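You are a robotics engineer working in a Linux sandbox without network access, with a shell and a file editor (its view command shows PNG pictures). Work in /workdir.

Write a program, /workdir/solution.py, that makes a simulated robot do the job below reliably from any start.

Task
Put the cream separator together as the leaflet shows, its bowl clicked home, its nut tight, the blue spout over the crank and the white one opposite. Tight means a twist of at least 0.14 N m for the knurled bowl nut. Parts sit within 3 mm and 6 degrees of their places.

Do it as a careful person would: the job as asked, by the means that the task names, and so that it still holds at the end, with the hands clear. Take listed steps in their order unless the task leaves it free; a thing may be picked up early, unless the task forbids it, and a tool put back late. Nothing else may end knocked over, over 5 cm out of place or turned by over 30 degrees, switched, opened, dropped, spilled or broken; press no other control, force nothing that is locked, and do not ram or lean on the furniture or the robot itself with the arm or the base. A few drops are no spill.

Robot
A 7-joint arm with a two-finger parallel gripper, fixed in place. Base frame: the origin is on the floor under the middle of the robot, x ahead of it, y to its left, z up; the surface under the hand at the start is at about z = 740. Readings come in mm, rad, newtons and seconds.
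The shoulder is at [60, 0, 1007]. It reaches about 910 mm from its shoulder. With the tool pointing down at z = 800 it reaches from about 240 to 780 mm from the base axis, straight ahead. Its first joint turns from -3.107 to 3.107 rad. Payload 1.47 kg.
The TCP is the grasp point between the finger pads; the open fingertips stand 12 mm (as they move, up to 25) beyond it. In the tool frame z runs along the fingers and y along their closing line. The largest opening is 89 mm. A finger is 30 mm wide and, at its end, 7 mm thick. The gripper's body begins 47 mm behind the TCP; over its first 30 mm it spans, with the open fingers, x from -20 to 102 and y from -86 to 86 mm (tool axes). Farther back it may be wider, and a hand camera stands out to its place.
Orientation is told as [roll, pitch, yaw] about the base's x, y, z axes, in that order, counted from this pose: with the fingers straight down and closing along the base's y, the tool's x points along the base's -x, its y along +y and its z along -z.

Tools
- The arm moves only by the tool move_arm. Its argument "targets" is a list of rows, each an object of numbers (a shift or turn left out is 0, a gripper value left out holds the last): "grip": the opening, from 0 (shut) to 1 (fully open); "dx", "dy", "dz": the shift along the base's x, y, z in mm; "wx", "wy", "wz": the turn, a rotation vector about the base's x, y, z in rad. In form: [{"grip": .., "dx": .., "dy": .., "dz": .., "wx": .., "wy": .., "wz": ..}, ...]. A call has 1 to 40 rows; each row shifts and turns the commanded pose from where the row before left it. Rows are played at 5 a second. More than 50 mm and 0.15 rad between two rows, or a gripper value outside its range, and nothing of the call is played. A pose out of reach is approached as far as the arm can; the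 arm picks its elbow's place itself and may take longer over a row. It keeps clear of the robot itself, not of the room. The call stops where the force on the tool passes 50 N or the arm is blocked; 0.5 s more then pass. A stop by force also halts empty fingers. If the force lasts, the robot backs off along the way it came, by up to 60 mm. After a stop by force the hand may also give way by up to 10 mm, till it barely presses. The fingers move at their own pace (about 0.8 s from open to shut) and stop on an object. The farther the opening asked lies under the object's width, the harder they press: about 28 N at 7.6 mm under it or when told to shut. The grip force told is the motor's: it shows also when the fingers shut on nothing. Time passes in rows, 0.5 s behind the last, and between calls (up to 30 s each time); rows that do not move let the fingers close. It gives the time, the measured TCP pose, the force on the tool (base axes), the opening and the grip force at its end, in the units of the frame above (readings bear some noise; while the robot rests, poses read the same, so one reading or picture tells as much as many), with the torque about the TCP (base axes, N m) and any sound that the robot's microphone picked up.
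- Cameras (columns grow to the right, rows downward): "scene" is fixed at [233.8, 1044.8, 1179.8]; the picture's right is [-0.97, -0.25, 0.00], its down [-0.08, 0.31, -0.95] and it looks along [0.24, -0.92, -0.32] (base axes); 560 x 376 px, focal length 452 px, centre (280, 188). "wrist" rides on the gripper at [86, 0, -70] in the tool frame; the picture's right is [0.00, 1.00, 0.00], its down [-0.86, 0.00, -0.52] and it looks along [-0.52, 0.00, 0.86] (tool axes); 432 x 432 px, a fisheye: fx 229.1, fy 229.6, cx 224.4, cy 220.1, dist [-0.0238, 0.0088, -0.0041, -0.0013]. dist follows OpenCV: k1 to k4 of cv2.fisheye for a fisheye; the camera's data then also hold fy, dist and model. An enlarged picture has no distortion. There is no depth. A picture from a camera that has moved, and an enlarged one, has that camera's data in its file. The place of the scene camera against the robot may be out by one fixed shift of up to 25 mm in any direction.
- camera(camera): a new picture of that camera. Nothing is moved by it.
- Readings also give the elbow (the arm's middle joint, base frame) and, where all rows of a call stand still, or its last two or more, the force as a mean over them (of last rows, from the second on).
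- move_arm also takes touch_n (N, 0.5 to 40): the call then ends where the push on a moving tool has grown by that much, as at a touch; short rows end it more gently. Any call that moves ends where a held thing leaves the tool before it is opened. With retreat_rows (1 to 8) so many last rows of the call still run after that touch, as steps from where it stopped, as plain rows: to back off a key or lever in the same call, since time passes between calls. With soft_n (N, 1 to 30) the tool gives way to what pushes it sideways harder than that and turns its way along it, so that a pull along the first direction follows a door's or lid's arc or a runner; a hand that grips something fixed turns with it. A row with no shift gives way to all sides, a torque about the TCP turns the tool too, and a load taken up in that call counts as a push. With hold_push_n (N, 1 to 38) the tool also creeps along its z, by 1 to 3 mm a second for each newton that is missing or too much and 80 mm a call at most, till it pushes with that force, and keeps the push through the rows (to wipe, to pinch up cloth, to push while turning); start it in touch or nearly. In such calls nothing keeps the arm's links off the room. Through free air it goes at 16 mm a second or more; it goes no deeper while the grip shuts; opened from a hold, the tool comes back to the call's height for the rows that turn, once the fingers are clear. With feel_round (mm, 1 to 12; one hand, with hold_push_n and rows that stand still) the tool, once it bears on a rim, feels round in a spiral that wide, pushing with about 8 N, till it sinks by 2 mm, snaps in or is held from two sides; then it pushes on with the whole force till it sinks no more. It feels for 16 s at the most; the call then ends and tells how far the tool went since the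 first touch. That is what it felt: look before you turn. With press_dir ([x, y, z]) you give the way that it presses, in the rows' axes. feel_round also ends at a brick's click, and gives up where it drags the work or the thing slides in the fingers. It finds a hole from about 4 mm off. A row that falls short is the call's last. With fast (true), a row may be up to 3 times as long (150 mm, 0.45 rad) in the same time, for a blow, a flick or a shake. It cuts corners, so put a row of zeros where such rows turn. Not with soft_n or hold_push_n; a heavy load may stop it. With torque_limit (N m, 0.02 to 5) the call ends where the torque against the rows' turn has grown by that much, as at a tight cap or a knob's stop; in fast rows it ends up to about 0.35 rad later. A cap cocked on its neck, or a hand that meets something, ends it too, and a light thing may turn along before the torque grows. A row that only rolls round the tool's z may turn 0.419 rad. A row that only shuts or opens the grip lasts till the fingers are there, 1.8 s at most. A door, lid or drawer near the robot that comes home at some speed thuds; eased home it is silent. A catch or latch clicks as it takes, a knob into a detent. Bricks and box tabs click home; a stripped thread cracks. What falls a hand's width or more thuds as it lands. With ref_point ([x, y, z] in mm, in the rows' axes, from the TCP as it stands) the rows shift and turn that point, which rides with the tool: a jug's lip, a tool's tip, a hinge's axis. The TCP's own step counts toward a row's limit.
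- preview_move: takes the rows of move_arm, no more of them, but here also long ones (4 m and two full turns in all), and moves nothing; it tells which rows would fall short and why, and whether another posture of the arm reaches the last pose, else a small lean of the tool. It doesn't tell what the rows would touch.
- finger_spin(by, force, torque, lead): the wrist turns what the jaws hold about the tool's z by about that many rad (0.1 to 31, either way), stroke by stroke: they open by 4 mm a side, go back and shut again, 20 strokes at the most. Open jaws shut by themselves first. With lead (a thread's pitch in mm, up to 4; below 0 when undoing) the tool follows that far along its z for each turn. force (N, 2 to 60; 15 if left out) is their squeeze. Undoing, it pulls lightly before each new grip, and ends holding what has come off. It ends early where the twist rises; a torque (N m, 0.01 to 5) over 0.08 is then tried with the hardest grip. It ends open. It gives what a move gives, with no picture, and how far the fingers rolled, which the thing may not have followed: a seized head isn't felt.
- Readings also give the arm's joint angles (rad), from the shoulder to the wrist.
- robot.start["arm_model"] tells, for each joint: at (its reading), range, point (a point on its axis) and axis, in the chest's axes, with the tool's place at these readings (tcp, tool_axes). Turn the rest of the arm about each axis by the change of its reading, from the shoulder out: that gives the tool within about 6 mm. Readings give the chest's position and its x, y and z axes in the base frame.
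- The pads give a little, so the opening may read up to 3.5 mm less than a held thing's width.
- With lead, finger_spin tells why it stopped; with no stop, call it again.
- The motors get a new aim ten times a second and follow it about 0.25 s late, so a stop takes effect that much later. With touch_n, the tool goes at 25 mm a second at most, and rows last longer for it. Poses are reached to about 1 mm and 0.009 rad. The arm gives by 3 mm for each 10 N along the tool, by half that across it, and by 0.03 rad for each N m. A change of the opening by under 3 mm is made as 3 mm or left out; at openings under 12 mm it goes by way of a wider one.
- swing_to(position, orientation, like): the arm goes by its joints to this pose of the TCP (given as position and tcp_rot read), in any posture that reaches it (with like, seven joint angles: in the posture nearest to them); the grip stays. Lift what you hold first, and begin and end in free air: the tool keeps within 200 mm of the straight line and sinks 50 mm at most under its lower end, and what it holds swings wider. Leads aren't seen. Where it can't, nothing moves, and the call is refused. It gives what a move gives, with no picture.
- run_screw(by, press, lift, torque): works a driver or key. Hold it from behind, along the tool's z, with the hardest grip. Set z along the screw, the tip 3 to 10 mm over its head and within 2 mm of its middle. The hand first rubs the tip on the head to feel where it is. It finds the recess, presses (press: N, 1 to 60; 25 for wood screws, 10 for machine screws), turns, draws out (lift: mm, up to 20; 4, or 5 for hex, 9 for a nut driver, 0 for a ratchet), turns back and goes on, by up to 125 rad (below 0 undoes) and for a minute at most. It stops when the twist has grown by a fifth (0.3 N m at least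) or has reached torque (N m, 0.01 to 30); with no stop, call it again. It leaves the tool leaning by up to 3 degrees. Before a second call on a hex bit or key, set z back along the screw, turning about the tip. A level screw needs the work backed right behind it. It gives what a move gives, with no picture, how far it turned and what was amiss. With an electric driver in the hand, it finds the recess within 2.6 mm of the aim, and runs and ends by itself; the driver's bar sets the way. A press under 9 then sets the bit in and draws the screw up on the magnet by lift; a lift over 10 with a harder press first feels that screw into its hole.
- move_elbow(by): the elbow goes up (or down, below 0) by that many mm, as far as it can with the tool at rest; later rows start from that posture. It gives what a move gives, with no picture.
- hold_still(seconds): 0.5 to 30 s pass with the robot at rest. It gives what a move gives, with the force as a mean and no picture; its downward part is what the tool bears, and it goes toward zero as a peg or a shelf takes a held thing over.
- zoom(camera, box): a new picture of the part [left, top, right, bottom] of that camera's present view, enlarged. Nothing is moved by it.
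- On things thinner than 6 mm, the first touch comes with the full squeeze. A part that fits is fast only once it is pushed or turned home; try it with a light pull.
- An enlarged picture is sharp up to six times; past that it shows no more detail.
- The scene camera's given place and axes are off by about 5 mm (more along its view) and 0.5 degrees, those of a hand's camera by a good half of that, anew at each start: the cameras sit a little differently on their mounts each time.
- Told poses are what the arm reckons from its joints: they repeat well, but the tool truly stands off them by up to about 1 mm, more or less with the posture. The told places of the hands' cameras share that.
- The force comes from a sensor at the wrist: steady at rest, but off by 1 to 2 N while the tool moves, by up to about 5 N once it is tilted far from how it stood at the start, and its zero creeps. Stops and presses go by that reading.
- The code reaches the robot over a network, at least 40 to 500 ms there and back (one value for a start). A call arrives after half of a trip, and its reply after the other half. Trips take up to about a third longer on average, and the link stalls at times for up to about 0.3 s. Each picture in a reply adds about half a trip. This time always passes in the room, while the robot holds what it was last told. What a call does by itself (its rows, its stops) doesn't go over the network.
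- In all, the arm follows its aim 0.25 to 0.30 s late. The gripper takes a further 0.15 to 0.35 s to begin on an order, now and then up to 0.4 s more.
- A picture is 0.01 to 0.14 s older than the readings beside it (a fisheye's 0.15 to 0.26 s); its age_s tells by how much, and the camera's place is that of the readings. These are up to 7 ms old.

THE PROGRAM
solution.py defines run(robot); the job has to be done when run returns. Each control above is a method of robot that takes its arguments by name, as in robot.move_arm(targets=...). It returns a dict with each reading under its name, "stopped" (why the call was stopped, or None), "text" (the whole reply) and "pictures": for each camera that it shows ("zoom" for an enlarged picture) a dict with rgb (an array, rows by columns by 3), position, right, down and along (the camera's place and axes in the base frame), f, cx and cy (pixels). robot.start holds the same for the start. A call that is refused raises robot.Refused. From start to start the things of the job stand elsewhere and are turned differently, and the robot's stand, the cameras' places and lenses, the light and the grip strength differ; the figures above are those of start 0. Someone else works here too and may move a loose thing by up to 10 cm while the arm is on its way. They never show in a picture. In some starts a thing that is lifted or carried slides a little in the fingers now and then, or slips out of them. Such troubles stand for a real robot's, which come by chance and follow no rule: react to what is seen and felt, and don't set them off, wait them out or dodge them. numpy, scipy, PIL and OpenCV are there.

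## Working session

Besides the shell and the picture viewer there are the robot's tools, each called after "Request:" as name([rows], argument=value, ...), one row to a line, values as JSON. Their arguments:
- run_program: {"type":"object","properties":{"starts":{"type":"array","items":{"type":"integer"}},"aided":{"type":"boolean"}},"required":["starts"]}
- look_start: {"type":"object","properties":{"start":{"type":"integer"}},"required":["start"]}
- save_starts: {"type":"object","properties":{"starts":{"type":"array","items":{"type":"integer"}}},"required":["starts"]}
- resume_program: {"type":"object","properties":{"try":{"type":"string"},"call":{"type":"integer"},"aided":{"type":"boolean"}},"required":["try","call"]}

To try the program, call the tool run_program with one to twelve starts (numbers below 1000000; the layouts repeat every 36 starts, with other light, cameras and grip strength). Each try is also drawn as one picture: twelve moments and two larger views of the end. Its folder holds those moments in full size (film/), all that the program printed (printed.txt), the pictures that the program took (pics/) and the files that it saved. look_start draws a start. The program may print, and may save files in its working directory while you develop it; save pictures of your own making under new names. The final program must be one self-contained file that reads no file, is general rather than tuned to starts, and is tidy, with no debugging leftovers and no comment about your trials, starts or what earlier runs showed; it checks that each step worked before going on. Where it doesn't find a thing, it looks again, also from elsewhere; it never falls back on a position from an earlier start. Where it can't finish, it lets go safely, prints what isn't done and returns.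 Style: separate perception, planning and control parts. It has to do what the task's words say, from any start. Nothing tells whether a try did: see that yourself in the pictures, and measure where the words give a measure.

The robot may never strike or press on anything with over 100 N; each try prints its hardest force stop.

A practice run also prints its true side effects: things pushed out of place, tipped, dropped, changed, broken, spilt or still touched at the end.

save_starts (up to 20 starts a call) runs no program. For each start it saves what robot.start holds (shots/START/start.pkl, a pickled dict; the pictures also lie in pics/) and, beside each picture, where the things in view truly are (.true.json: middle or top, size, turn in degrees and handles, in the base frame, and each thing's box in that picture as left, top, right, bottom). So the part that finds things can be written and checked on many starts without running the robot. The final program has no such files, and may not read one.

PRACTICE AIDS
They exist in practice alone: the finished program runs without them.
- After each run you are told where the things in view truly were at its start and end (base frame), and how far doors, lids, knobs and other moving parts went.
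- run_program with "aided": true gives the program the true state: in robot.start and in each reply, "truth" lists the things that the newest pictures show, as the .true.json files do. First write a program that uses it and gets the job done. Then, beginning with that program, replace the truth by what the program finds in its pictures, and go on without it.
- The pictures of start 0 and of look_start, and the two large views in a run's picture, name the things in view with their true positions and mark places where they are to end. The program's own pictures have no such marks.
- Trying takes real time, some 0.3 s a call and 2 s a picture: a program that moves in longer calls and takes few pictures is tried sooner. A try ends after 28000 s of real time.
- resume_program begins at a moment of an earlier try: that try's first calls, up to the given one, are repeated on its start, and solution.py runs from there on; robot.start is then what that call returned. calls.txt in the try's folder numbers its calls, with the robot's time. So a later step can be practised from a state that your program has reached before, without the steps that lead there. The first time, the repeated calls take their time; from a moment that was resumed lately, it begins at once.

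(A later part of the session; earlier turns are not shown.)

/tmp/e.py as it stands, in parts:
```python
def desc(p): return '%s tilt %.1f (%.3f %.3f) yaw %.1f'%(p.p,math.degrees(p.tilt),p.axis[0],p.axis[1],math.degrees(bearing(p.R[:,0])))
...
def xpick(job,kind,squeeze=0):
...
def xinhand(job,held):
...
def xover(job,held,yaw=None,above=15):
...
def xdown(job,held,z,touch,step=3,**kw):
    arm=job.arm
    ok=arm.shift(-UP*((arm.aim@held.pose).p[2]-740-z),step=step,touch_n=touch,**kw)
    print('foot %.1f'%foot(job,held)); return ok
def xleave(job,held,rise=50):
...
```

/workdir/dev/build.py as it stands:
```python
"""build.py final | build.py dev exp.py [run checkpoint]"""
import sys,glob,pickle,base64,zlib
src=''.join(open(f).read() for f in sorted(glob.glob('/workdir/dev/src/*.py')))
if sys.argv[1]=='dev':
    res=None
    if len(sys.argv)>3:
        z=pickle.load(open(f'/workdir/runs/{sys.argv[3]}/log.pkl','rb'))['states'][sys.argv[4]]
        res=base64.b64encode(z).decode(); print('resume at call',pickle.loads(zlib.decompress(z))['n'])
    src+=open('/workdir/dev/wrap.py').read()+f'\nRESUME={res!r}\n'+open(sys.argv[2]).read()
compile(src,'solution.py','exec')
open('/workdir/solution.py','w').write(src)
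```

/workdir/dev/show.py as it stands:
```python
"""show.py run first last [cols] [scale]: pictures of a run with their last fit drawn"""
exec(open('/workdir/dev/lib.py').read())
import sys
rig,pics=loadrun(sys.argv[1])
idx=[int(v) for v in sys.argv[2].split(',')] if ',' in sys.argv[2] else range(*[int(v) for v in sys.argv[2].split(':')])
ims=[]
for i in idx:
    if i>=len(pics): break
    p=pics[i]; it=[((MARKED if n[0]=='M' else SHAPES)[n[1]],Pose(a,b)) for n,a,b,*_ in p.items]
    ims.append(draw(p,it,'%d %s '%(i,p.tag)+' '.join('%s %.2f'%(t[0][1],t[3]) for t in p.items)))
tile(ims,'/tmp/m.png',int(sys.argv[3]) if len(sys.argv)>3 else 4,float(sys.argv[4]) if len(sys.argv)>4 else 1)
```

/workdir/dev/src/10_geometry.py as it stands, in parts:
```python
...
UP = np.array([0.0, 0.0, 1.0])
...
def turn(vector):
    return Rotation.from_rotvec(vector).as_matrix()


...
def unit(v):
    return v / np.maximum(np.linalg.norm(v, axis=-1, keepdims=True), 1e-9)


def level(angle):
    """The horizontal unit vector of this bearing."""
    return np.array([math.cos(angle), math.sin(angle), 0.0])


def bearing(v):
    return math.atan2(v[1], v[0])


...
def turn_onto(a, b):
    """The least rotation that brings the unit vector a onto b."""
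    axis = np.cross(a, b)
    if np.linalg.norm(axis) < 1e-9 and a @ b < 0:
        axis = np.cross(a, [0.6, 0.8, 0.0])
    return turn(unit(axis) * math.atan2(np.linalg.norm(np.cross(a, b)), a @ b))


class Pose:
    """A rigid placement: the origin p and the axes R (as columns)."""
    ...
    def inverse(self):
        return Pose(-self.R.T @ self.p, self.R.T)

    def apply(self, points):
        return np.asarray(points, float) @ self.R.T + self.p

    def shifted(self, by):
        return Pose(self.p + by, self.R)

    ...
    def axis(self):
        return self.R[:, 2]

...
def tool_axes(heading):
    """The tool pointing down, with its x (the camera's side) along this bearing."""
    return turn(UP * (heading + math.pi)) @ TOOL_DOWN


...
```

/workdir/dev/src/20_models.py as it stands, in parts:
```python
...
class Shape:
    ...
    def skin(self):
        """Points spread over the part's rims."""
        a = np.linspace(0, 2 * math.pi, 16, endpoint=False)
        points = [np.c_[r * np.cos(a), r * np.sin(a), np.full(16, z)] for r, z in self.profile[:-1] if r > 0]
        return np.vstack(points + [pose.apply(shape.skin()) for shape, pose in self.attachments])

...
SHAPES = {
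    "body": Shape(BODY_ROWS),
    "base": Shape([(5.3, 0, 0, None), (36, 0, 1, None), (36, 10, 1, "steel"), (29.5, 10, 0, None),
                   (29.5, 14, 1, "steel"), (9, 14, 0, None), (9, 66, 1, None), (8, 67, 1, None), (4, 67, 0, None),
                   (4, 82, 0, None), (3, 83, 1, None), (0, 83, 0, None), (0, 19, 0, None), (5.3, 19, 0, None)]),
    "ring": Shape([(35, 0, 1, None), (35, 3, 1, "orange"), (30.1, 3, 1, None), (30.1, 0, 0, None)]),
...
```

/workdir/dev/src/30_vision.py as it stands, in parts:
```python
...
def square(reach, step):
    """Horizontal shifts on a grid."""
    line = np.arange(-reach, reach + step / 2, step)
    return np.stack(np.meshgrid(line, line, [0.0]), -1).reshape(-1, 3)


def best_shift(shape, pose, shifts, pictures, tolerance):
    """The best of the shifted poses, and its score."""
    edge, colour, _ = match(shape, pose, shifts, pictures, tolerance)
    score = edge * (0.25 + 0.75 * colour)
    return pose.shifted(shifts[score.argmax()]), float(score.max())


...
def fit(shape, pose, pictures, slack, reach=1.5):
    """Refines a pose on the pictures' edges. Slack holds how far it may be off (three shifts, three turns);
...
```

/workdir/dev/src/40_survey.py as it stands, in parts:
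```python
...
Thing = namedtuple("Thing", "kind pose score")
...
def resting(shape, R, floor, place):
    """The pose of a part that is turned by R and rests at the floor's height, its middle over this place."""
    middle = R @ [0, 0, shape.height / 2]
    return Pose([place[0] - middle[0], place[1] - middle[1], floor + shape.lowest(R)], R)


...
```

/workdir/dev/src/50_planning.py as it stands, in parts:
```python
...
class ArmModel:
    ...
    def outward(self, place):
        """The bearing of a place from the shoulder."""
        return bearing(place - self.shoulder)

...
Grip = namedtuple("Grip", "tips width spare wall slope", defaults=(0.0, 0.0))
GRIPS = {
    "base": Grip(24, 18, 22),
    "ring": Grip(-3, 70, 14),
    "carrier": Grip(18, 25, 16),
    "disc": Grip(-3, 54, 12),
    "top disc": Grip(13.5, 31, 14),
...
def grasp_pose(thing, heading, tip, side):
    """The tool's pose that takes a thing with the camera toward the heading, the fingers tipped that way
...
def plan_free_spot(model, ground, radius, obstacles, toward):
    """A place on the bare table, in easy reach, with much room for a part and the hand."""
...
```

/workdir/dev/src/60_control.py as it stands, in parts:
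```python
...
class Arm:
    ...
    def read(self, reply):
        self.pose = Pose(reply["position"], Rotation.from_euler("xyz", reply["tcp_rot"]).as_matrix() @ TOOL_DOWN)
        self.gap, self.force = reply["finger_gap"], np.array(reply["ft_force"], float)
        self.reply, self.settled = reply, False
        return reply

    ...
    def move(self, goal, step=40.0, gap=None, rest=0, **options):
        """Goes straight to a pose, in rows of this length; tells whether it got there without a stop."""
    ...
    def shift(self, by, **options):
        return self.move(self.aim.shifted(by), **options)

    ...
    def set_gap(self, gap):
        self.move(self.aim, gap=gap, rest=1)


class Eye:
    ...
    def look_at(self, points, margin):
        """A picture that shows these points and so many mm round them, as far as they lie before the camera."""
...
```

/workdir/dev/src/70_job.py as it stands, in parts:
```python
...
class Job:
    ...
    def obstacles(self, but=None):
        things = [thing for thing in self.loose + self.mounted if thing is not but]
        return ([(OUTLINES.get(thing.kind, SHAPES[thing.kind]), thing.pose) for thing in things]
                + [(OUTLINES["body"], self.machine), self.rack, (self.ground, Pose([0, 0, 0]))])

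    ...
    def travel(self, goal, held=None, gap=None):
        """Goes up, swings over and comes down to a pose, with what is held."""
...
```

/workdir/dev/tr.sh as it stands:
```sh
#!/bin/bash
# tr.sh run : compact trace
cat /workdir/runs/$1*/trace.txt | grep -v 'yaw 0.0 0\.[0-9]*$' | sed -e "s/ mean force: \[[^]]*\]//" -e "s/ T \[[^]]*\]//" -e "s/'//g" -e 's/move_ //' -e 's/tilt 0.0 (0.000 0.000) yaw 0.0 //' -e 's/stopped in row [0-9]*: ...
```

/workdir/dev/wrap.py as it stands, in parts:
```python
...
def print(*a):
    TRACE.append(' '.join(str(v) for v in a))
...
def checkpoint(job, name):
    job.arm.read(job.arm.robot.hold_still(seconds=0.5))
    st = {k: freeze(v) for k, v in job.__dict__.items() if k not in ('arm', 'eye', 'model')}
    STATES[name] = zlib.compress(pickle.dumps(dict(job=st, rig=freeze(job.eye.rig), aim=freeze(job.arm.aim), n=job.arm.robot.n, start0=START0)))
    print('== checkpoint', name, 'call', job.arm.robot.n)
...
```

View /tmp/m.png

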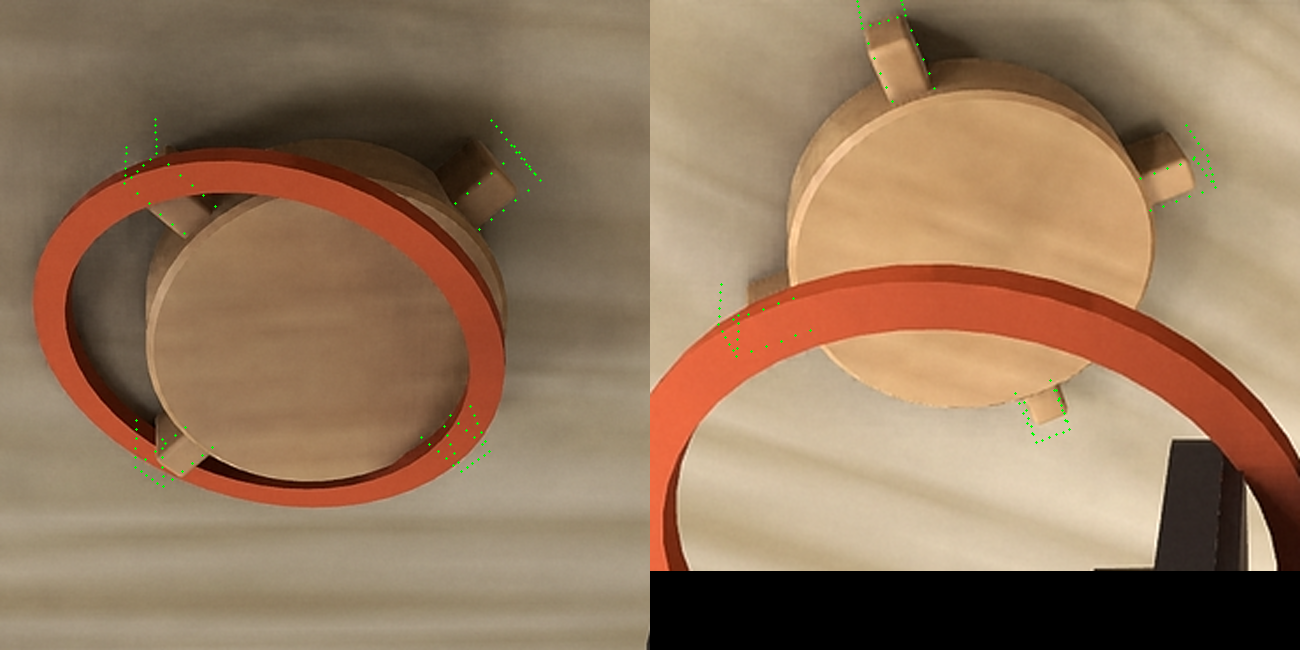

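```bash
cd /workdir && cat dev/exp1.py > /tmp/e.py && cat >> /tmp/e.py <<'E'
def ringfit(job,pic,c,floor):
    S=SHAPES['ring']; tr=[]
    for tilt in (0.0,0.07,0.2,0.3,0.4):
        for a in np.arange(12 if tilt else 1)*math.pi/6:
            R=turn(tilt*level(a))
            tr.append(best_shift(S,resting(S,R,floor,c),square(16,1.5),[pic],1.0))
    tr.sort(key=lambda e:-e[1])
    res=[fit(S,p,[pic],[2,2,2,0.1,0.1,0],2.5) for p,_ in tr[:4]]
    pose,sh=max(res,key=lambda e:e[1])
    pose,sh=fit(S,pose,[pic],[2,2,2,0.1,0.1,0],1); print('! ring',desc(pose),sh)
    return pose
def experiment(job):
    arm,eye=job.arm,job.eye
    arm.aim=arm.pose
    c=np.array([381.6,241.1,752]); S=SHAPES['ring']
    job.loose=[t for t in job.loose if t.kind!='ring']
    pose=ringfit(job,eye.look_at(Pose(c).apply(S.skin()),18),c,740)
    out=-unit(pose.axis*[1,1,0]); heading=bearing(out)+math.pi/2; print(heading)
    GRIPS['ring']=Grip(-3.5,8.5,9,28.2,0.45)
    g=grasp_pose(Thing('ring',pose,1),heading,0,-1)
    arm.move(g.shifted(-g.axis*16),gap=17)
    print('goal',g.p)
    arm.move(g,step=2,touch_n=2)
    arm.set_gap(0)
    held=Thing('ring',arm.pose.inverse()@pose,1)
    arm.shift(UP*20,step=7); arm.shift(UP*50)
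    held,pose=xinhand(job,held)
    held=xover(job,held)
    checkpoint(job,'ringover')
    held,pose=xinhand(job,held)
    near=unit((arm.pose.p-pose.p)*[1,1,0])
    R=turn(0.09*np.cross(near,UP))@turn_onto(pose.axis,UP)@pose.R
    def at(z,off): return Pose(job.machine.p+UP*z+near*off,R)@held.pose.inverse()
    arm.move(at(147,-1.5),step=5,touch_n=3)
    held,pose=xinhand(job,held)
    arm.shift((job.machine.p-1.5*near-pose.p)*[1,1,0]-UP*(pose.p[2]-740-137.4),step=1.5,touch_n=2)
    held,pose=xinhand(job,held)
    arm.shift(near*1.8,step=1,touch_n=2)
    held,pose=xinhand(job,held)
    arm.set_gap(15)
    arm.shift(-arm.aim.axis*30)
    arm.shift(UP*30)
    pose=ringfit(job,eye.look_at(Pose(job.machine.p+UP*133).apply(S.skin()),18),job.machine.p,873)
    print('!',pose.p-job.machine.p)
    job.mounted.append(Thing('ring',pose,1))
    checkpoint(job,'ring')
E
python3 dev/build.py dev /tmp/e.py 014_start0 base
```

```text
resume at call 57
```

Request:
resume_program(try="024_start0", call=70)

```text
start 0: the program ran to its end; ended at 172 s after 24 calls; force stops 0; side effects: none; picture: runs/027_start0/film.png
truly, at the start (base frame, mm): bowl ring middle [382.0, 241.0, 753.0], turned -85.0 degrees; disc carrier middle [695.0, 445.0, 762.0], turned 166.0 degrees; separator disc middle [489.0, 449.0, 771.0], turned -92.0 degrees; separator disc middle [487.0, 379.0, 771.0], turned -92.0 degrees; separator disc middle [484.0, 309.0, 771.0], turned -92.0 degrees; separator disc middle [481.0, 239.0, 771.0], turned -92.0 degrees; separator disc middle [573.0, 446.0, 771.0], turned -92.0 degrees; separator disc middle [570.0, 376.0, 771.0], turned -92.0 degrees; separator disc middle [568.0, 306.0, 771.0], turned -92.0 degrees; top disc middle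 [565.0, 236.0, 777.0], turned -92.0 degrees; bowl hood middle [363.0, 513.0, 768.0], turned -34.0 degrees; skim milk spout middle [480.0, -233.0, 764.0], turned 102.0 degrees; cream spout middle [425.0, -469.0, 756.0], turned 175.0 degrees; float chamber middle [663.0, -139.0, 763.0], turned -8.0 degrees; milk float middle [378.0, 12.0, 750.0], turned 79.0 degrees; milk tank middle [714.0, -445.0, 784.0], turned 153.0 degrees
truly, at the end (base frame, mm): bowl ring middle [530.0, 0.0, 874.0], turned -124.0 degrees; disc carrier middle [695.0, 445.0, 762.0], turned 166.0 degrees; separator disc middle [489.0, 449.0, 771.0], turned -92.0 degrees; separator disc middle [487.0, 379.0, 771.0], turned -92.0 degrees; separator disc middle [484.0, 309.0, 771.0], turned -92.0 degrees; separator disc middle [481.0, 239.0, 771.0], turned -92.0 degrees; separator disc middle [573.0, 446.0, 771.0], turned -92.0 degrees; separator disc middle [570.0, 376.0, 771.0], turned -92.0 degrees; separator disc middle [568.0, 306.0, 771.0], turned -92.0 degrees; top disc middle [565.0, 236.0, 777.0], turned -92.0 degrees; bowl hood middle [363.0, 513.0, 768.0], turned -34.0 degrees; skim milk spout middle [480.0, -233.0, 764.0], turned 102.0 degrees; cream spout middle [425.0, -469.0, 756.0], turned 175.0 degrees; float chamber middle [663.0, -139.0, 763.0], turned -8.0 degrees; milk float middle [378.0, 12.0, 750.0], turned 79.0 degrees; milk tank middle [714.0, -445.0, 784.0], turned 153.0 degrees
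! ring [379.62 252.75 752.  ] tilt 20.3 (-0.215 0.271) yaw 1.1 0.9727879453845009
! ring [529.86   0.1  873.45] tilt 0.1 (0.002 -0.001) yaw -0.0 0.8469135319183867
! [ -0.15  -0.43 133.45]
```

```bash
cd /workdir && dev/tr.sh 027 | grep -v picture && python3 dev/show.py 027 0:12 4 0.75
```

```text
! ring [379.62 252.75 752.  ] tilt 20.3 (-0.215 0.271) yaw 1.1 0.9727879453845009
0.6709228357757971
 #59 {d: [19.5, -26.7, -12.2], g: 17.0} t138 [399.3, 228.1, 799.4] F [-0.1, 0.0, -0.1] gap 16.8 0.0 
goal [398.3  229.22 783.17]
 #60 {touch_n: 2, d: [-1.0, 1.2, -15.9]} t140 [399.0, 230.3, 783.1] F [0.0, 0.1, 0.0] gap 16.8 0.0 
 #61 {d: [0.0, 0.0, 0.0], g: 0.0} t142 [398.8, 229.8, 782.9] F [-0.2, 0.0, -0.2] gap 8.1 28.0
 #62 {d: [0.0, 0.0, 20.0]} t144 [398.3, 229.5, 803.1] F [0.1, 0.0, 0.0] gap 8.1 27.7 
 #63 {d: [0.0, 0.0, 50.0]} t145 [398.1, 229.3, 852.7] F [-0.3, -0.3, -0.2] gap 8.1 28.2 
in hand [ -0.7  -26.77  33.65] -> [ -0.27 -26.87  32.82] turn [ 0.04 -0.63  0.06] share 0.97 world [379.63 252.99 822.6 ] tilt 20.2 (-0.206 0.276) yaw 1.3 tool-told [ 0.42  0.43 -0.08]
 #65 {d: [0.0, 0.0, 174.9]} t148 [398.4, 229.5, 1027.4] F [-0.2, 0.1, -0.5] gap 8.1 28.0 
 #66 swing {} t150 [530.3, -37.9, 1013.1] F [-0.1, 0.2, 0.1] gap 8.1 28.5 
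 #67 {d: [0.0, 0.0, -34.4]} t151 [530.2, -37.8, 979.2] F [-0.6, 0.0, 0.0] gap 8.1 28.0 
in hand [ -0.27 -26.87  32.82] -> [ -0.28 -26.85  32.88] turn [-0.13 -0.01  0.  ] share 0.95 world [530.17   0.65 960.83] tilt 0.2 (-0.002 0.003) yaw -38.9 tool-told [ 0.09 -0.02 -0.42]
err [-0.16 -0.11  0.  ]
 #69 hold_ {seconds: 0.5} t154 [530.1, -37.6, 978.8] F [-0.2, 0.3, 0.2] gap 8.1 28.1
== checkpoint ringover call 69
in hand [ -0.28 -26.85  32.88] -> [ -0.28 -26.83  32.88] turn [-0.04  0.   -0.  ] share 0.94 world [530.18   0.55 960.83] tilt 0.2 (-0.002 0.004) yaw -38.9 tool-told [ 0.19 -0.3  -0.01]
 #71 {touch_n: 3, d: [0.0, 3.2, -70.6]} t159 [530.4, -34.1, 908.3] F [-0.2, 0.2, 0.0] gap 8.1 28.0 
in hand [ -0.28 -26.83  32.88] -> [ -0.25 -26.82  32.88] turn [-0.07  0.01 -0.  ] share 0.87 world [530.24   2.3  887.02] tilt 5.1 (0.003 0.090) yaw -38.7 tool-told [ 0.04 -0.38 -0.12]
 #73 {touch_n: 2, d: [-0.2, -0.3, -9.6]} t162 [530.3, -34.6, 899.8] F [-0.1, 0.2, 0.6] gap 8.1 27.7 TOUCH
in hand [ -0.25 -26.82  32.88] -> [ -0.26 -26.81  32.92] turn [-0.03 -0.02  0.01] share 0.88 world [530.46   2.05 878.2 ] tilt 5.2 (0.004 0.090) yaw -38.7 tool-told [ 0.4  -0.13 -0.39]
 #75 {touch_n: 2, d: [-0.0, -1.8, 0.0]} t164 [530.0, -36.6, 899.5] F [-0.3, 0.1, 0.1] gap 8.1 27.9 
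in hand [ -0.26 -26.81  32.92] -> [ -0.28 -26.82  32.98] turn [-0.03  0.   -0.  ] share 0.86 world [529.88   0.5  878.23] tilt 5.2 (0.003 0.091) yaw -38.7 tool-told [ 0.12  0.29 -0.02]
 #77 {d: [0.0, 0.0, 0.0], g: 15.0} t167 [530.1, -36.3, 899.5] F [-0.2, 0.2, 0.1] gap 14.7 0.0
 #78 {d: [-0.2, -10.7, 28.0]} t168 [529.9, -47.4, 928.3] F [-0.1, 0.3, 0.1] gap 14.7 0.0 
 #79 {d: [0.0, 0.0, 30.0]} t169 [529.4, -47.1, 957.6] F [-0.1, -0.1, 0.0] gap 14.7 0.2 
! ring [529.86   0.1  873.45] tilt 0.1 (0.002 -0.001) yaw -0.0 0.8469135319183867
! [ -0.15  -0.43 133.45]
 #81 hold_ {seconds: 0.5} t172 [529.4, -47.2, 957.7] F [-0.2, 0.2, 0.1] gap 14.7 0.0
== checkpoint ring call 81
```

View /tmp/m.png

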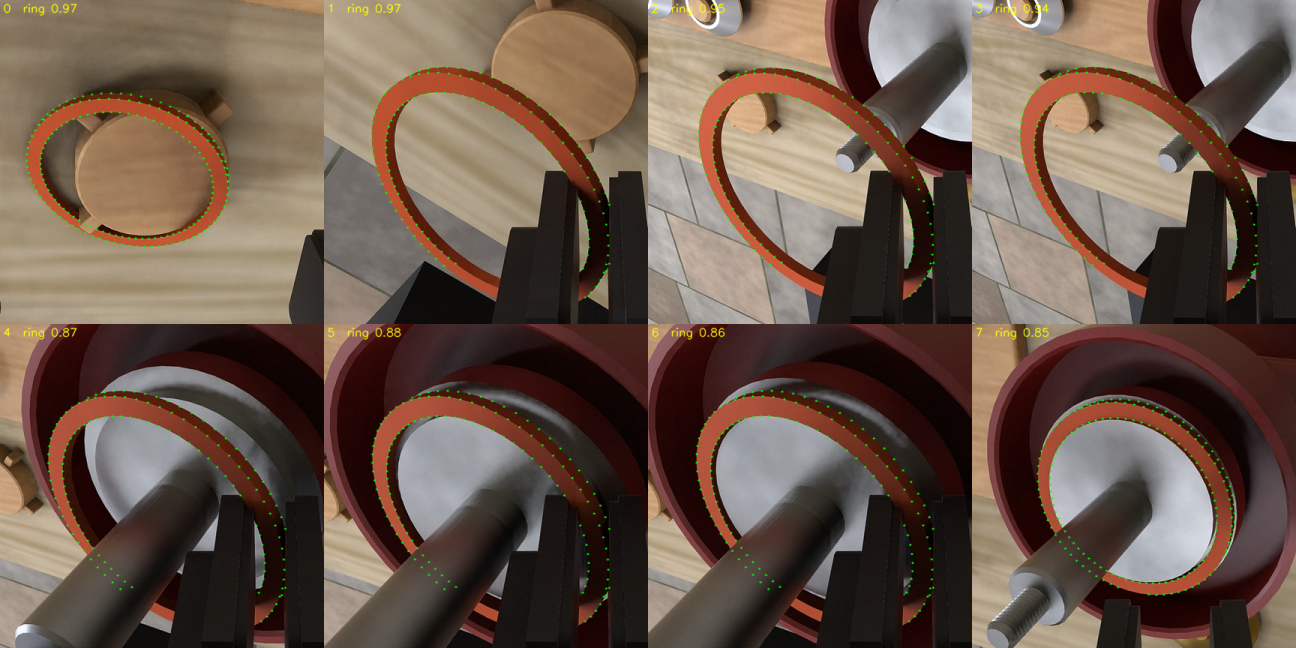

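```bash
cd /workdir
tail -1 runs/027_start0/calls.txt; cat dev/exp1.py > /tmp/e.py && cat >> /tmp/e.py <<'E'
def experiment(job):
    arm,eye=job.arm,job.eye
    GRIPS['disc']=Grip(-4,54,12)
    for kind,z in (('carrier',133),('disc',143.5),('disc',143.5),('disc',143.5)):
        held=xpick(job,kind); held=xover(job,held)
        xdown(job,held,z,3,step=3)
        held,pose=xinhand(job,held)
        xleave(job,held,rise=(60 if kind=='disc' else 30))
        checkpoint(job,kind+str(len(job.mounted)))
E
python3 dev/build.py dev /tmp/e.py 027_start0 ring
```

```text
94 171.8 s hold_still
resume at call 81
```

Request:
resume_program(try="027_start0", call=94)

```text
start 0: the program ran to its end; ended at 339 s after 94 calls; force stops 0; side effects: none; picture: runs/028_start0/film.png
truly, at the start (base frame, mm): bowl ring middle [382.0, 241.0, 753.0], turned -85.0 degrees; disc carrier middle [695.0, 445.0, 762.0], turned 166.0 degrees; separator disc middle [489.0, 449.0, 771.0], turned -92.0 degrees; separator disc middle [487.0, 379.0, 771.0], turned -92.0 degrees; separator disc middle [484.0, 309.0, 771.0], turned -92.0 degrees; separator disc middle [481.0, 239.0, 771.0], turned -92.0 degrees; separator disc middle [573.0, 446.0, 771.0], turned -92.0 degrees; separator disc middle [570.0, 376.0, 771.0], turned -92.0 degrees; separator disc middle [568.0, 306.0, 771.0], turned -92.0 degrees; top disc middle [565.0, 236.0, 777.0], turned -92.0 degrees; bowl hood middle [363.0, 513.0, 768.0], turned -34.0 degrees; skim milk spout middle [480.0, -233.0, 764.0], turned 102.0 degrees; cream spout middle [425.0, -469.0, 756.0], turned 175.0 degrees; float chamber middle [663.0, -139.0, 763.0], turned -8.0 degrees; milk float middle [378.0, 12.0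, 750.0], turned 79.0 degrees; milk tank middle [714.0, -445.0, 784.0], turned 153.0 degrees
truly, at the end (base frame, mm): bowl ring middle [530.0, 0.0, 874.0], turned -124.0 degrees; disc carrier middle [530.0, -1.0, 899.0], turned 131.0 degrees; separator disc middle [489.0, 449.0, 771.0], turned -92.0 degrees; separator disc middle [487.0, 379.0, 771.0], turned -92.0 degrees; separator disc middle [530.0, 0.0, 892.0], turned -142.0 degrees; separator disc middle [530.0, 0.0, 886.0], turned -151.0 degrees; separator disc middle [573.0, 446.0, 771.0], turned -92.0 degrees; separator disc middle [570.0, 376.0, 771.0], turned -92.0 degrees; separator disc middle [530.0, 0.0, 889.0], turned -135.0 degrees; top disc middle [565.0, 236.0, 777.0], turned -92.0 degrees; bowl hood middle [363.0, 513.0, 768.0], turned -34.0 degrees; skim milk spout middle [480.0, -233.0, 764.0], turned 102.0 degrees; cream spout middle [425.0, -469.0, 756.0], turned 175.0 degrees; float chamber middle [663.0, -139.0, 763.0], turned -8.0 degrees; milk float middle [378.0, 12.0, 750.0], turned 79.0 degrees; milk tank middle [714.0, -445.0, 784.0], turned 153.0 degrees
! seated carrier [  0.1   -0.62 137.63] tilt 0.2 (-0.001 -0.003) yaw 54.9 0.35 0.81
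! seated disc [  0.24  -0.47 140.26] tilt 0.5 (0.001 -0.009) yaw 31.7 0.27 0.69
! seated disc [  0.77   0.43 142.87] tilt 0.2 (-0.003 0.001) yaw 44.7 0.27 0.71
! seated disc [ -0.18  -0.16 145.88] tilt 0.1 (0.001 -0.001) yaw 39.7 0.37 0.72
```

```bash
cd /workdir && dev/tr.sh 028 200 | grep -v picture | grep -v swing | head -70 && python3 dev/show.py 028 0:18 6 0.55
```

```text
-- carrier choice [0.61 0.3  0.  ] room 31.9
 #82 {d: [0.0, 0.0, 60.3], g: 41.0} t174 [529.8, -47.3, 1018.3] F [-0.3, 0.0, 0.0] gap 40.7 0.0 
 #84 {d: [122.0, 85.6, -145.9]} t180 [689.9, 442.0, 868.9] F [-0.3, 0.2, 0.0] gap 40.7 0.0 
seen [694.5  445.77 740.  ] free [694.64 445.86 740.62] was [694. 445. 740.] 0.60 0.84
 #86 {d: [0.5, 0.8, -43.0]} t183 [690.0, 442.2, 824.8] F [-0.1, 0.1, 0.1] gap 40.7 0.1 
 #87 {touch_n: 4, d: [0.0, 0.0, -38.0]} t185 [690.4, 442.5, 786.7] F [-0.1, 0.1, 0.0] gap 40.7 0.0 
seen [694.29 445.57 740.  ] free [694.47 445.69 740.56] was [694.5  445.77 740.  ] 0.51 0.85
 #89 {d: [0.0, 0.0, 0.0], g: 0.0} t188 [690.4, 442.5, 786.5] F [-0.3, 0.2, 0.0] gap 24.4 27.5
 #90 {d: [0.0, 0.0, 20.0]} t190 [690.0, 442.3, 806.3] F [0.1, -0.1, -0.6] gap 24.4 28.1 
 #91 {d: [0.0, 0.0, 50.0]} t191 [689.5, 442.3, 856.5] F [-0.3, -0.4, -0.9] gap 24.4 28.2 
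 #92 {d: [-122.7, -86.2, 176.3]} t194 [567.4, 356.4, 1032.2] F [-0.2, 0.1, -0.4] gap 24.4 27.6 
 #94 {d: [0.0, 0.0, -25.0]} t197 [525.5, 0.2, 1007.4] F [0.0, -0.3, -1.0] gap 24.4 27.7 
in hand [-8.92 -0.35 45.9 ] -> [-8.51 -0.15 45.29] turn [ 0.03 -0.02  0.01] share 0.90 world [531.07   0.01 961.24] tilt 0.2 (-0.002 0.002) yaw -35.0 tool-told [ 0.3  -0.13 -0.38]
err [-1.06  0.52  0.  ]
 #96 {d: [-1.0, 0.4, 0.0]} t200 [524.4, 1.1, 1006.9] F [0.3, -0.1, -0.4] gap 24.4 28.2 
in hand [-8.51 -0.15 45.29] -> [-8.46 -0.16 45.23] turn [ 0.01 -0.    0.  ] share 0.87 world [529.64   1.15 961.02] tilt 0.3 (-0.000 -0.006) yaw -35.0 tool-told [ 0.02 -0.28 -0.17]
err [ 0.37 -0.61  0.  ]
 #98 {d: [0.4, -0.3, 0.0]} t203 [524.8, -0.0, 1007.7] F [0.0, 0.3, -0.3] gap 24.4 27.9 
in hand [-8.46 -0.16 45.23] -> [-8.5  -0.13 45.26] turn [-0.05 -0.01 -0.01] share 0.90 world [529.95  -0.11 961.57] tilt 0.2 (-0.002 0.003) yaw -35.0 tool-told [-0.11 -0.03 -0.37]
err [0.06 0.65 0.  ]
 #100 {touch_n: 3, d: [0.0, 0.0, -88.7]} t210 [524.5, -0.1, 923.7] F [-0.3, -0.1, 0.6] gap 24.4 27.5 TOUCH
foot 137.9
in hand [-8.5  -0.13 45.26] -> [-8.54 -0.09 45.25] turn [-0.03 -0.09 -0.01] share 0.83 world [530.11  -0.09 877.57] tilt 0.2 (-0.000 0.003) yaw -35.0 tool-told [ 0.39  0.11 -0.37]
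 #102 {d: [0.0, 0.0, 0.0], g: 36.2} t213 [524.6, 0.0, 923.7] F [0.0, 0.1, 0.1] gap 36.3 0.1
 #103 {d: [0.0, 0.0, 56.0]} t214 [523.8, 0.2, 979.1] F [-0.3, 0.3, -0.4] gap 36.3 0.1 
! seated carrier [  0.1   -0.62 137.63] tilt 0.2 (-0.001 -0.003) yaw 54.9 0.35 0.81
 #105 hold_ {seconds: 0.5} t217 [524.2, -0.0, 979.4] F [-0.1, 0.0, 0.0] gap 36.3 0.0
== checkpoint carrier3 call 105
-- disc choice [1.02 0.   0.  ] room 11.5
 #106 {d: [0.0, 0.0, 29.5], g: 66.0} t220 [524.0, -0.1, 1009.2] F [-0.2, 0.1, -0.1] gap 66.5 0.0 
 #108 {d: [0.0, 0.0, -151.5]} t225 [479.9, 240.1, 854.1] F [-0.1, 0.1, -0.1] gap 66.5 0.1 
seen [480.61 240.04 765.  ] free [480.65 240.09 765.11] was [480. 240. 765.] 0.53 0.92
 #110 {d: [0.6, 0.0, -43.0]} t227 [480.6, 240.4, 811.0] F [-0.6, 0.2, 0.0] gap 66.5 0.1 
 #111 {touch_n: 4, d: [0.0, 0.0, -28.0]} t229 [480.8, 239.7, 782.9] F [0.0, -0.1, -0.1] gap 66.5 0.0 
seen [480.5  239.97 765.  ] free [480.6  240.13 765.19] was [480.61 240.04 765.  ] 0.50 0.89
 #113 {d: [0.0, 0.0, 0.0], g: 0.0} t233 [480.9, 239.7, 783.4] F [-0.3, -0.2, -0.2] gap 54.7 27.7
 #114 {d: [0.0, 0.0, 20.0]} t234 [480.6, 239.7, 803.7] F [-0.1, -0.2, -0.3] gap 54.7 27.2 
 #115 {d: [0.0, 0.0, 50.0]} t236 [480.3, 239.6, 853.2] F [-0.1, -0.2, -0.4] gap 54.7 27.4 
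 #116 {d: [0.0, 0.0, 154.9]} t238 [480.5, 240.0, 1007.4] F [0.0, -0.1, -0.7] gap 54.7 27.8 
 #118 {d: [0.0, 0.0, -28.5]} t241 [530.5, 0.1, 980.4] F [-0.1, 0.2, -0.4] gap 54.7 27.9 
in hand [ 0.02 -0.52 18.4 ] -> [-0.04 -0.1  17.59] turn [-0.78 -0.01  0.  ] share 0.95 world [530.63   0.12 961.6 ] tilt 0.7 (0.001 0.012) yaw -58.3 tool-told [ 0.19 -0.07 -1.21]
err [-0.62  0.42  0.  ]
 #120 {d: [-0.6, 0.2, -0.0]} t243 [529.5, 0.1, 979.8] F [0.0, 0.1, -0.2] gap 54.7 27.9 
in hand [-0.04 -0.1  17.59] -> [-0.02 -0.08 17.52] turn [-0.02 -0.01 -0.  ] share 0.95 world [529.7    0.44 961.75] tilt 0.3 (-0.005 0.002) yaw -58.3 tool-told [ 0.12  0.09 -0.54]
err [0.31 0.1  0.  ]
 #122 {touch_n: 3, d: [0.0, 0.0, -78.4]} t250 [529.8, -0.2, 901.4] F [0.0, 0.0, -0.2] gap 54.7 27.9 
foot 143.9
in hand [-0.02 -0.08 17.52] -> [ 0.02 -0.08 17.45] turn [ 0.03 -0.01  0.  ] share 0.78 world [530.23   0.14 883.91] tilt 0.3 (-0.005 0.002) yaw -58.3 tool-told [ 0.32  0.09 -0.03]
 #124 {d: [0.0, 0.0, 0.0], g: 62.4} t253 [529.9, -0.2, 901.7] F [0.0, 0.2, -0.3] gap 62.8 0.1
 #125 {d: [0.0, 0.0, 76.0]} t254 [529.7, 0.0, 977.4] F [0.0, 0.1, -0.5] gap 62.8 0.0 
! seated disc [  0.24  -0.47 140.26] tilt 0.5 (0.001 -0.009) yaw 31.7 0.27 0.69
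 #127 hold_ {seconds: 0.5} t257 [529.8, 0.1, 977.3] F [-0.2, 0.0, -0.2] gap 62.8 0.0
== checkpoint disc4 call 127
-- disc choice [0.79 0.   0.  ] room 10.8
 #128 {d: [0.0, 0.0, 28.9], g: 66.0} t259 [529.2, 0.1, 1006.4] F [0.0, 0.1, -0.3] gap 65.5 0.0 
 #130 {d: [0.0, 0.0, -151.5]} t265 [567.3, 307.3, 854.1] F [0.1, 0.2, -0.3] gap 65.5 0.0 
seen [567.07 306.82 765.  ] free [567.11 306.86 765.09] was [567. 307. 765.] 0.61 0.90
 #132 {d: [0.1, -0.2, -43.0]} t267 [567.3, 307.1, 811.7] F [0.2, 0.1, 0.1] gap 65.5 0.1 
 #133 {touch_n: 4, d: [0.0, 0.0, -28.0]} t269 [567.4, 307.3, 783.1] F [0.0, 0.0, -0.1] gap 65.5 0.0 
seen [567.12 306.66 765.  ] free [567.23 306.76 765.15] was [567.07 306.82 765.  ] 0.68 0.92
 #135 {d: [0.0, 0.0, 0.0], g: 0.0} t273 [567.3, 307.3, 783.4] F [-0.1, 0.1, -0.1] gap 53.6 27.8
 #136 {d: [0.0, 0.0, 20.0]} t274 [566.8, 306.7, 803.3] F [0.0, 0.1, -0.3] gap 53.6 27.9 
 #137 {d: [0.0, 0.0, 50.0]} t276 [567.1, 306.7, 853.0] F [-0.2, 0.2, -0.3] gap 53.6 27.6 
 #138 {d: [0.0, 0.0, 155.1]} t278 [566.8, 307.3, 1008.6] F [0.3, 0.2, 0.4] gap 53.6 28.1 
 #140 {d: [0.0, 0.0, -28.7]} t281 [531.1, 0.7, 979.9] F [0.1, 0.4, -0.4] gap 53.6 27.6 
in hand [-0.55  0.28 18.4 ] -> [-0.23 -0.1  17.35] turn [ 0.57  0.01 -0.  ] share 0.92 world [530.76   0.9  961.92] tilt 0.6 (0.001 -0.011) yaw -45.3 tool-told [-0.06  0.13 -0.63]
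err [-0.75 -0.37  0.  ]
 #142 {d: [-0.8, -0.2, -0.0]} t283 [529.7, 0.8, 979.8] F [0.0, 0.2, -0.3] gap 53.6 28.1 
in hand [-0.23 -0.1  17.35] -> [-0.27 -0.13 17.43] turn [-0.    0.03  0.  ] share 0.93 world [529.6    0.52 961.68] tilt 0.2 (-0.002 -0.002) yaw -45.3 tool-told [ 0.18 -0.24 -0.7 ]
err [0.42 0.01 0.  ]
```

View /tmp/m.png

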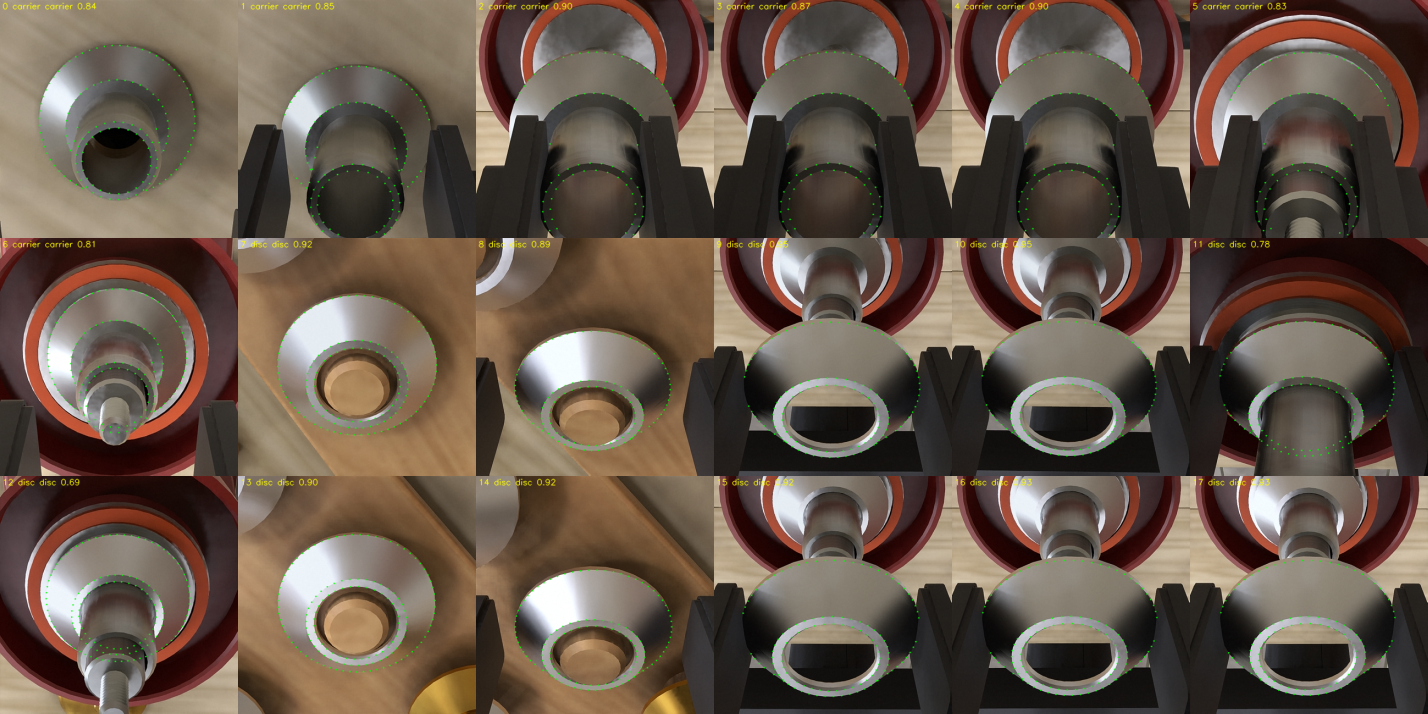

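```bash
cd /workdir && dev/tr.sh 028 200 | grep -B1 '^foot' | tail -6; tail -1 runs/028_start0/calls.txt; cat dev/exp1.py > /tmp/e.py && cat >> /tmp/e.py <<'E'
def experiment(job):
    arm,eye=job.arm,job.eye
    GRIPS['disc']=Grip(-4,54,12)
    for kind,z in (('disc',152),('disc',155),('disc',158),('disc',161),('top disc',155),('hood',128)):
        held=xpick(job,kind); held=xover(job,held)
        xdown(job,held,z,3,step=3)
        held,pose=xinhand(job,held)
        xleave(job,held,rise=(50 if kind=='disc' else 30))
        checkpoint(job,kind+str(len(job.mounted)))
E
python3 dev/build.py dev /tmp/e.py 028_start0 disc6
```

```text
--
 #146 {touch_n: 3, d: [0.0, 0.0, -78.5]} t292 [530.9, 0.7, 904.2] F [-0.1, -0.1, 0.2] gap 53.6 27.5 TOUCH
foot 146.8
--
 #170 {touch_n: 3, d: [0.0, 0.0, -78.2]} t332 [530.9, 0.6, 904.0] F [0.1, 0.1, 0.3] gap 54.5 28.2 TOUCH
foot 146.4
188 338.7 s hold_still
resume at call 175
```

Request:
resume_program(try="028_start0", call=188)

```text
start 0: the program ran to its end; ended at 586 s after 136 calls; force stops 0; side effects: none; picture: runs/029_start0/film.png
truly, at the start (base frame, mm): bowl ring middle [382.0, 241.0, 753.0], turned -85.0 degrees; disc carrier middle [695.0, 445.0, 762.0], turned 166.0 degrees; separator disc middle [489.0, 449.0, 771.0], turned -92.0 degrees; separator disc middle [487.0, 379.0, 771.0], turned -92.0 degrees; separator disc middle [484.0, 309.0, 771.0], turned -92.0 degrees; separator disc middle [481.0, 239.0, 771.0], turned -92.0 degrees; separator disc middle [573.0, 446.0, 771.0], turned -92.0 degrees; separator disc middle [570.0, 376.0, 771.0], turned -92.0 degrees; separator disc middle [568.0, 306.0, 771.0], turned -92.0 degrees; top disc middle [565.0, 236.0, 777.0],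 turned -92.0 degrees; bowl hood middle [363.0, 513.0, 768.0], turned -34.0 degrees; skim milk spout middle [480.0, -233.0, 764.0], turned 102.0 degrees; cream spout middle [425.0, -469.0, 756.0], turned 175.0 degrees; float chamber middle [663.0, -139.0, 763.0], turned -8.0 degrees; milk float middle [378.0, 12.0, 750.0], turned 79.0 degrees; milk tank middle [714.0, -445.0, 784.0], turned 153.0 degrees
truly, at the end (base frame, mm): bowl ring middle [530.0, 0.0, 874.0], turned -124.0 degrees; disc carrier middle [530.0, 0.0, 899.0], turned 131.0 degrees; top disc middle [530.0, 0.0, 913.0], turned -144.0 degrees; bowl hood middle [530.0, 0.0, 904.0], turned -50.0 degrees; skim milk spout middle [480.0, -233.0, 764.0], turned 102.0 degrees; cream spout middle [425.0, -469.0, 756.0], turned 175.0 degrees; float chamber middle [663.0, -139.0, 763.0], turned -8.0 degrees; milk float middle [378.0, 12.0, 750.0], turned 79.0 degrees; milk tank middle [714.0, -445.0, 784.0], turned 153.0 degrees; tap plug middle [562.0, 166.0, 804.0], turned -92.0 degrees; bowl bottom middle [530.0, 0.0, 904.0], turned 18.0 degrees; knurled bowl nut middle [792.0, 298.0, 747.0], turned -175.0 degrees; separator crank middle [530.0, -92.0, 774.0], turned to 0.0 degrees (shut 0.0, open 360.0); ring holder middle [382.0, 243.0, 747.0], turned -84.0 degrees; leaflet middle [864.0, -107.0, 873.0], turned -90.0 degrees; disc holder middle [526.0, 308.0, 760.0], turned -92.0 degrees
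truly, parts that move: separator crank turns from 0 (shut) to 360 (open) degrees: 0 at the start, 0 to 0 on the way, 0 at the end
! seated disc [  0.37   0.21 149.05] tilt 0.1 (0.002 0.000) yaw 39.5 0.36 0.74
! seated disc [ -0.18  -0.54 151.89] tilt 0.0 (0.000 0.000) yaw 34.2 0.33 0.76
! seated disc [ -0.03   0.15 155.08] tilt 0.6 (-0.010 -0.004) yaw 49.0 0.45 0.76
! seated disc [  0.61  -0.44 158.02] tilt 0.6 (-0.010 -0.004) yaw 43.5 0.39 0.78
! seated top disc [  0.46   0.22 160.33] tilt 0.2 (-0.002 -0.003) yaw 36.4 0.68 0.94
! seated hood [  0.31  -0.15 136.39] tilt 0.0 (0.000 0.001) yaw 73.9 0.54 0.93
```

```bash
cd /workdir && dev/tr.sh 029 200 | grep -E 'choice|TOUCH|^foot|g: 0.0|left the|heard'; dev/tr.sh 029 200 | grep -A100 'hood choice' | grep -v picture | grep -v swing; grep -c picture runs/029*/trace.txt; tail -1 runs/029_start0/calls.txt
```

```text
-- disc choice [0.89 0.   0.  ] room 11.5
 #183 {d: [0.0, 0.0, 0.0], g: 0.0} t355 [570.3, 376.8, 783.8] F [-0.4, 0.0, 1.7] gap 54.5 27.2
foot 151.8
-- disc choice [0.98 0.   0.  ] room 11.5
 #205 {d: [0.0, 0.0, 0.0], g: 0.0} t394 [485.9, 379.4, 782.5] F [-0.2, 0.1, -0.5] gap 54.7 27.6
foot 155.2
-- disc choice [0.72 0.   0.  ] room 11.5
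 #225 {d: [0.0, 0.0, 0.0], g: 0.0} t431 [573.2, 447.2, 782.8] F [-0.1, 0.0, -0.3] gap 53.1 27.6
 #234 {touch_n: 3, d: [0.0, 0.0, -63.7]} t450 [530.5, -0.0, 915.9] F [-0.1, 0.0, 0.5] gap 53.1 27.6 TOUCH
foot 158.9
-- disc choice [0.81 0.   0.  ] room 11.5
 #247 {d: [0.0, 0.0, 0.0], g: 0.0} t470 [489.5, 450.5, 783.3] F [-0.1, 0.1, -0.2] gap 53.6 27.7
foot 161.1
-- top disc choice [0.94 0.   0.  ] room 21.9
 #271 {d: [0.0, 0.0, 0.0], g: 0.0} t512 [564.6, 237.2, 803.3] F [-0.1, 0.0, -0.2] gap 30.8 27.6
 #282 {touch_n: 3, d: [0.0, 0.0, -66.5]} t533 [531.4, 0.2, 938.6] F [0.1, -0.1, 0.1] gap 30.8 27.8 TOUCH
foot 160.8
-- hood choice [0.29 0.   0.  ] room 29.3
 #295 {d: [0.0, 0.0, 0.0], g: 0.0} t556 [361.6, 513.1, 771.0] F [-0.1, 0.2, -0.4] gap 67.6 27.3
 #306 {touch_n: 3, d: [0.0, 0.0, -93.5]} t579 [529.8, 0.4, 906.7] F [-0.2, 0.1, -0.1] gap 67.6 27.3 TOUCH
foot 136.2
-- hood choice [0.29 0.   0.  ] room 29.3
 #288 {d: [0.0, 0.0, 20.1], g: 84.0} t541 [530.7, 1.1, 1000.1] F [-0.1, 0.1, -0.2] gap 84.4 0.2 
 #290 {d: [0.0, 0.0, -128.9]} t546 [363.5, 512.4, 872.4] F [0.2, 0.5, 0.9] gap 84.4 0.1 
seen [361.64 513.32 740.  ] free [361.77 513.35 740.27] was [362. 513. 740.] 0.54 0.88
 #292 {d: [-0.4, 0.3, -43.0]} t549 [361.6, 513.1, 828.2] F [-0.1, 0.0, -0.1] gap 84.4 0.0 
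 #293 {touch_n: 4, d: [0.0, 0.0, -57.1]} t552 [361.6, 513.1, 770.7] F [-0.1, 0.0, -0.3] gap 84.4 0.0 
seen [361.65 513.22 740.  ] free [361.91 513.29 740.35] was [361.64 513.32 740.  ] 0.41 0.81
 #295 {d: [0.0, 0.0, 0.0], g: 0.0} t556 [361.6, 513.1, 771.0] F [-0.1, 0.2, -0.4] gap 67.6 27.3
 #296 {d: [0.0, 0.0, 20.0]} t557 [361.5, 513.3, 790.8] F [0.0, 0.1, -1.7] gap 67.6 27.4 
 #297 {d: [0.0, 0.0, 50.0]} t559 [361.7, 513.6, 839.9] F [-0.3, 0.1, -2.0] gap 67.6 28.1 
 #298 {d: [0.0, 0.0, 176.0]} t562 [361.9, 513.7, 1016.4] F [0.0, 0.0, -1.6] gap 67.6 28.0 
 #300 {d: [0.0, 0.0, -25.0]} t566 [530.5, 1.1, 991.9] F [-0.2, 0.0, -1.5] gap 67.6 27.7 
in hand [ 0.09 -0.1  31.  ] -> [-0.02 -0.14 30.47] turn [ 0.12 -0.05 -0.  ] share 0.86 world [530.47   1.18 961.26] tilt 0.2 (0.004 -0.000) yaw -16.1 tool-told [ 0.09 -0.   -0.17]
err [-0.46 -0.64  0.  ]
 #302 {d: [-0.6, -0.6, -0.0]} t569 [529.6, -0.2, 992.9] F [0.0, 0.2, -1.5] gap 67.6 28.2 
in hand [-0.02 -0.14 30.47] -> [-0.   -0.13 30.47] turn [0.02 0.   0.  ] share 0.84 world [530.02  -0.01 961.85] tilt 0.3 (-0.004 -0.003) yaw -16.1 tool-told [ 0.27  0.04 -0.58]
err [-0.    0.55  0.  ]
 #304 {d: [0.1, 0.6, 0.0]} t571 [529.6, -0.0, 992.8] F [0.0, 0.2, -1.5] gap 67.6 28.1 
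in hand [-0.   -0.13 30.47] -> [-0.01 -0.14 30.49] turn [0.02 0.01 0.  ] share 0.85 world [530.01  -0.1  961.93] tilt 0.3 (-0.004 -0.003) yaw -16.1 tool-told [ 0.27 -0.26 -0.38]
err [-0.    0.64  0.  ]
 #306 {touch_n: 3, d: [0.0, 0.0, -93.5]} t579 [529.8, 0.4, 906.7] F [-0.2, 0.1, -0.1] gap 67.6 27.3 TOUCH
foot 136.2
in hand [-0.01 -0.14 30.49] -> [-0.1  -0.16 30.47] turn [-0.02 -0.19 -0.  ] share 0.87 world [530.23   0.42 876.02] tilt 0.1 (0.000 -0.002) yaw -16.1 tool-told [ 0.41 -0.13 -0.2 ]
 #308 {d: [0.0, 0.0, 0.0], g: 79.2} t582 [529.8, 0.4, 906.7] F [-0.2, 0.0, -0.2] gap 79.1 0.0
 #309 {d: [0.0, 0.0, 75.1]} t583 [528.7, 0.1, 981.1] F [-0.2, -0.3, -0.8] gap 79.1 0.1 
! seated hood [  0.31  -0.15 136.39] tilt 0.0 (0.000 0.001) yaw 73.9 0.54 0.93
 #311 hold_ {seconds: 0.5} t586 [529.4, 0.3, 981.9] F [0.0, 0.0, -0.3] gap 79.1 0.1
== checkpoint hood12 call 311
38
324 585.7 s hold_still
```

```bash
cd /workdir
cat dev/exp1.py > /tmp/e.py && cat >> /tmp/e.py <<'E'
def experiment(job):
    arm,eye=job.arm,job.eye
    held=xpick(job,'nut')
    held,pose=xinhand(job,held)
    spot=plan_free_spot(job.model,job.ground,40,job.obstacles(),job.machine.p); print('spot',spot)
    R=tool_axes(job.model.outward(spot))@held.pose.R; R=turn_onto(R[:,2],UP)@R
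    job.travel(Pose(spot+UP*20,R)@held.pose.inverse(),held)
    xdown(job,held,-3,3,step=2)
    pose=arm.pose@held.pose
    arm.set_gap(45); arm.shift(UP*60)
    job.loose.append(Thing('nut',Pose([*pose.p[:2],740]),0.5))
    held=xpick(job,'nut'); held=xover(job,held)
    xdown(job,held,190,3,step=1)
    held,pose=xinhand(job,held)
    checkpoint(job,'nuton')
    for k in range(3):
        arm.read(arm.robot.finger_spin(by=6.28,force=15,torque=0.2,lead=1.25)); arm.aim=arm.pose
        held,pose=xinhand(job,held)
E
python3 dev/build.py dev /tmp/e.py 029_start0 hood12
```

```text
resume at call 311
```

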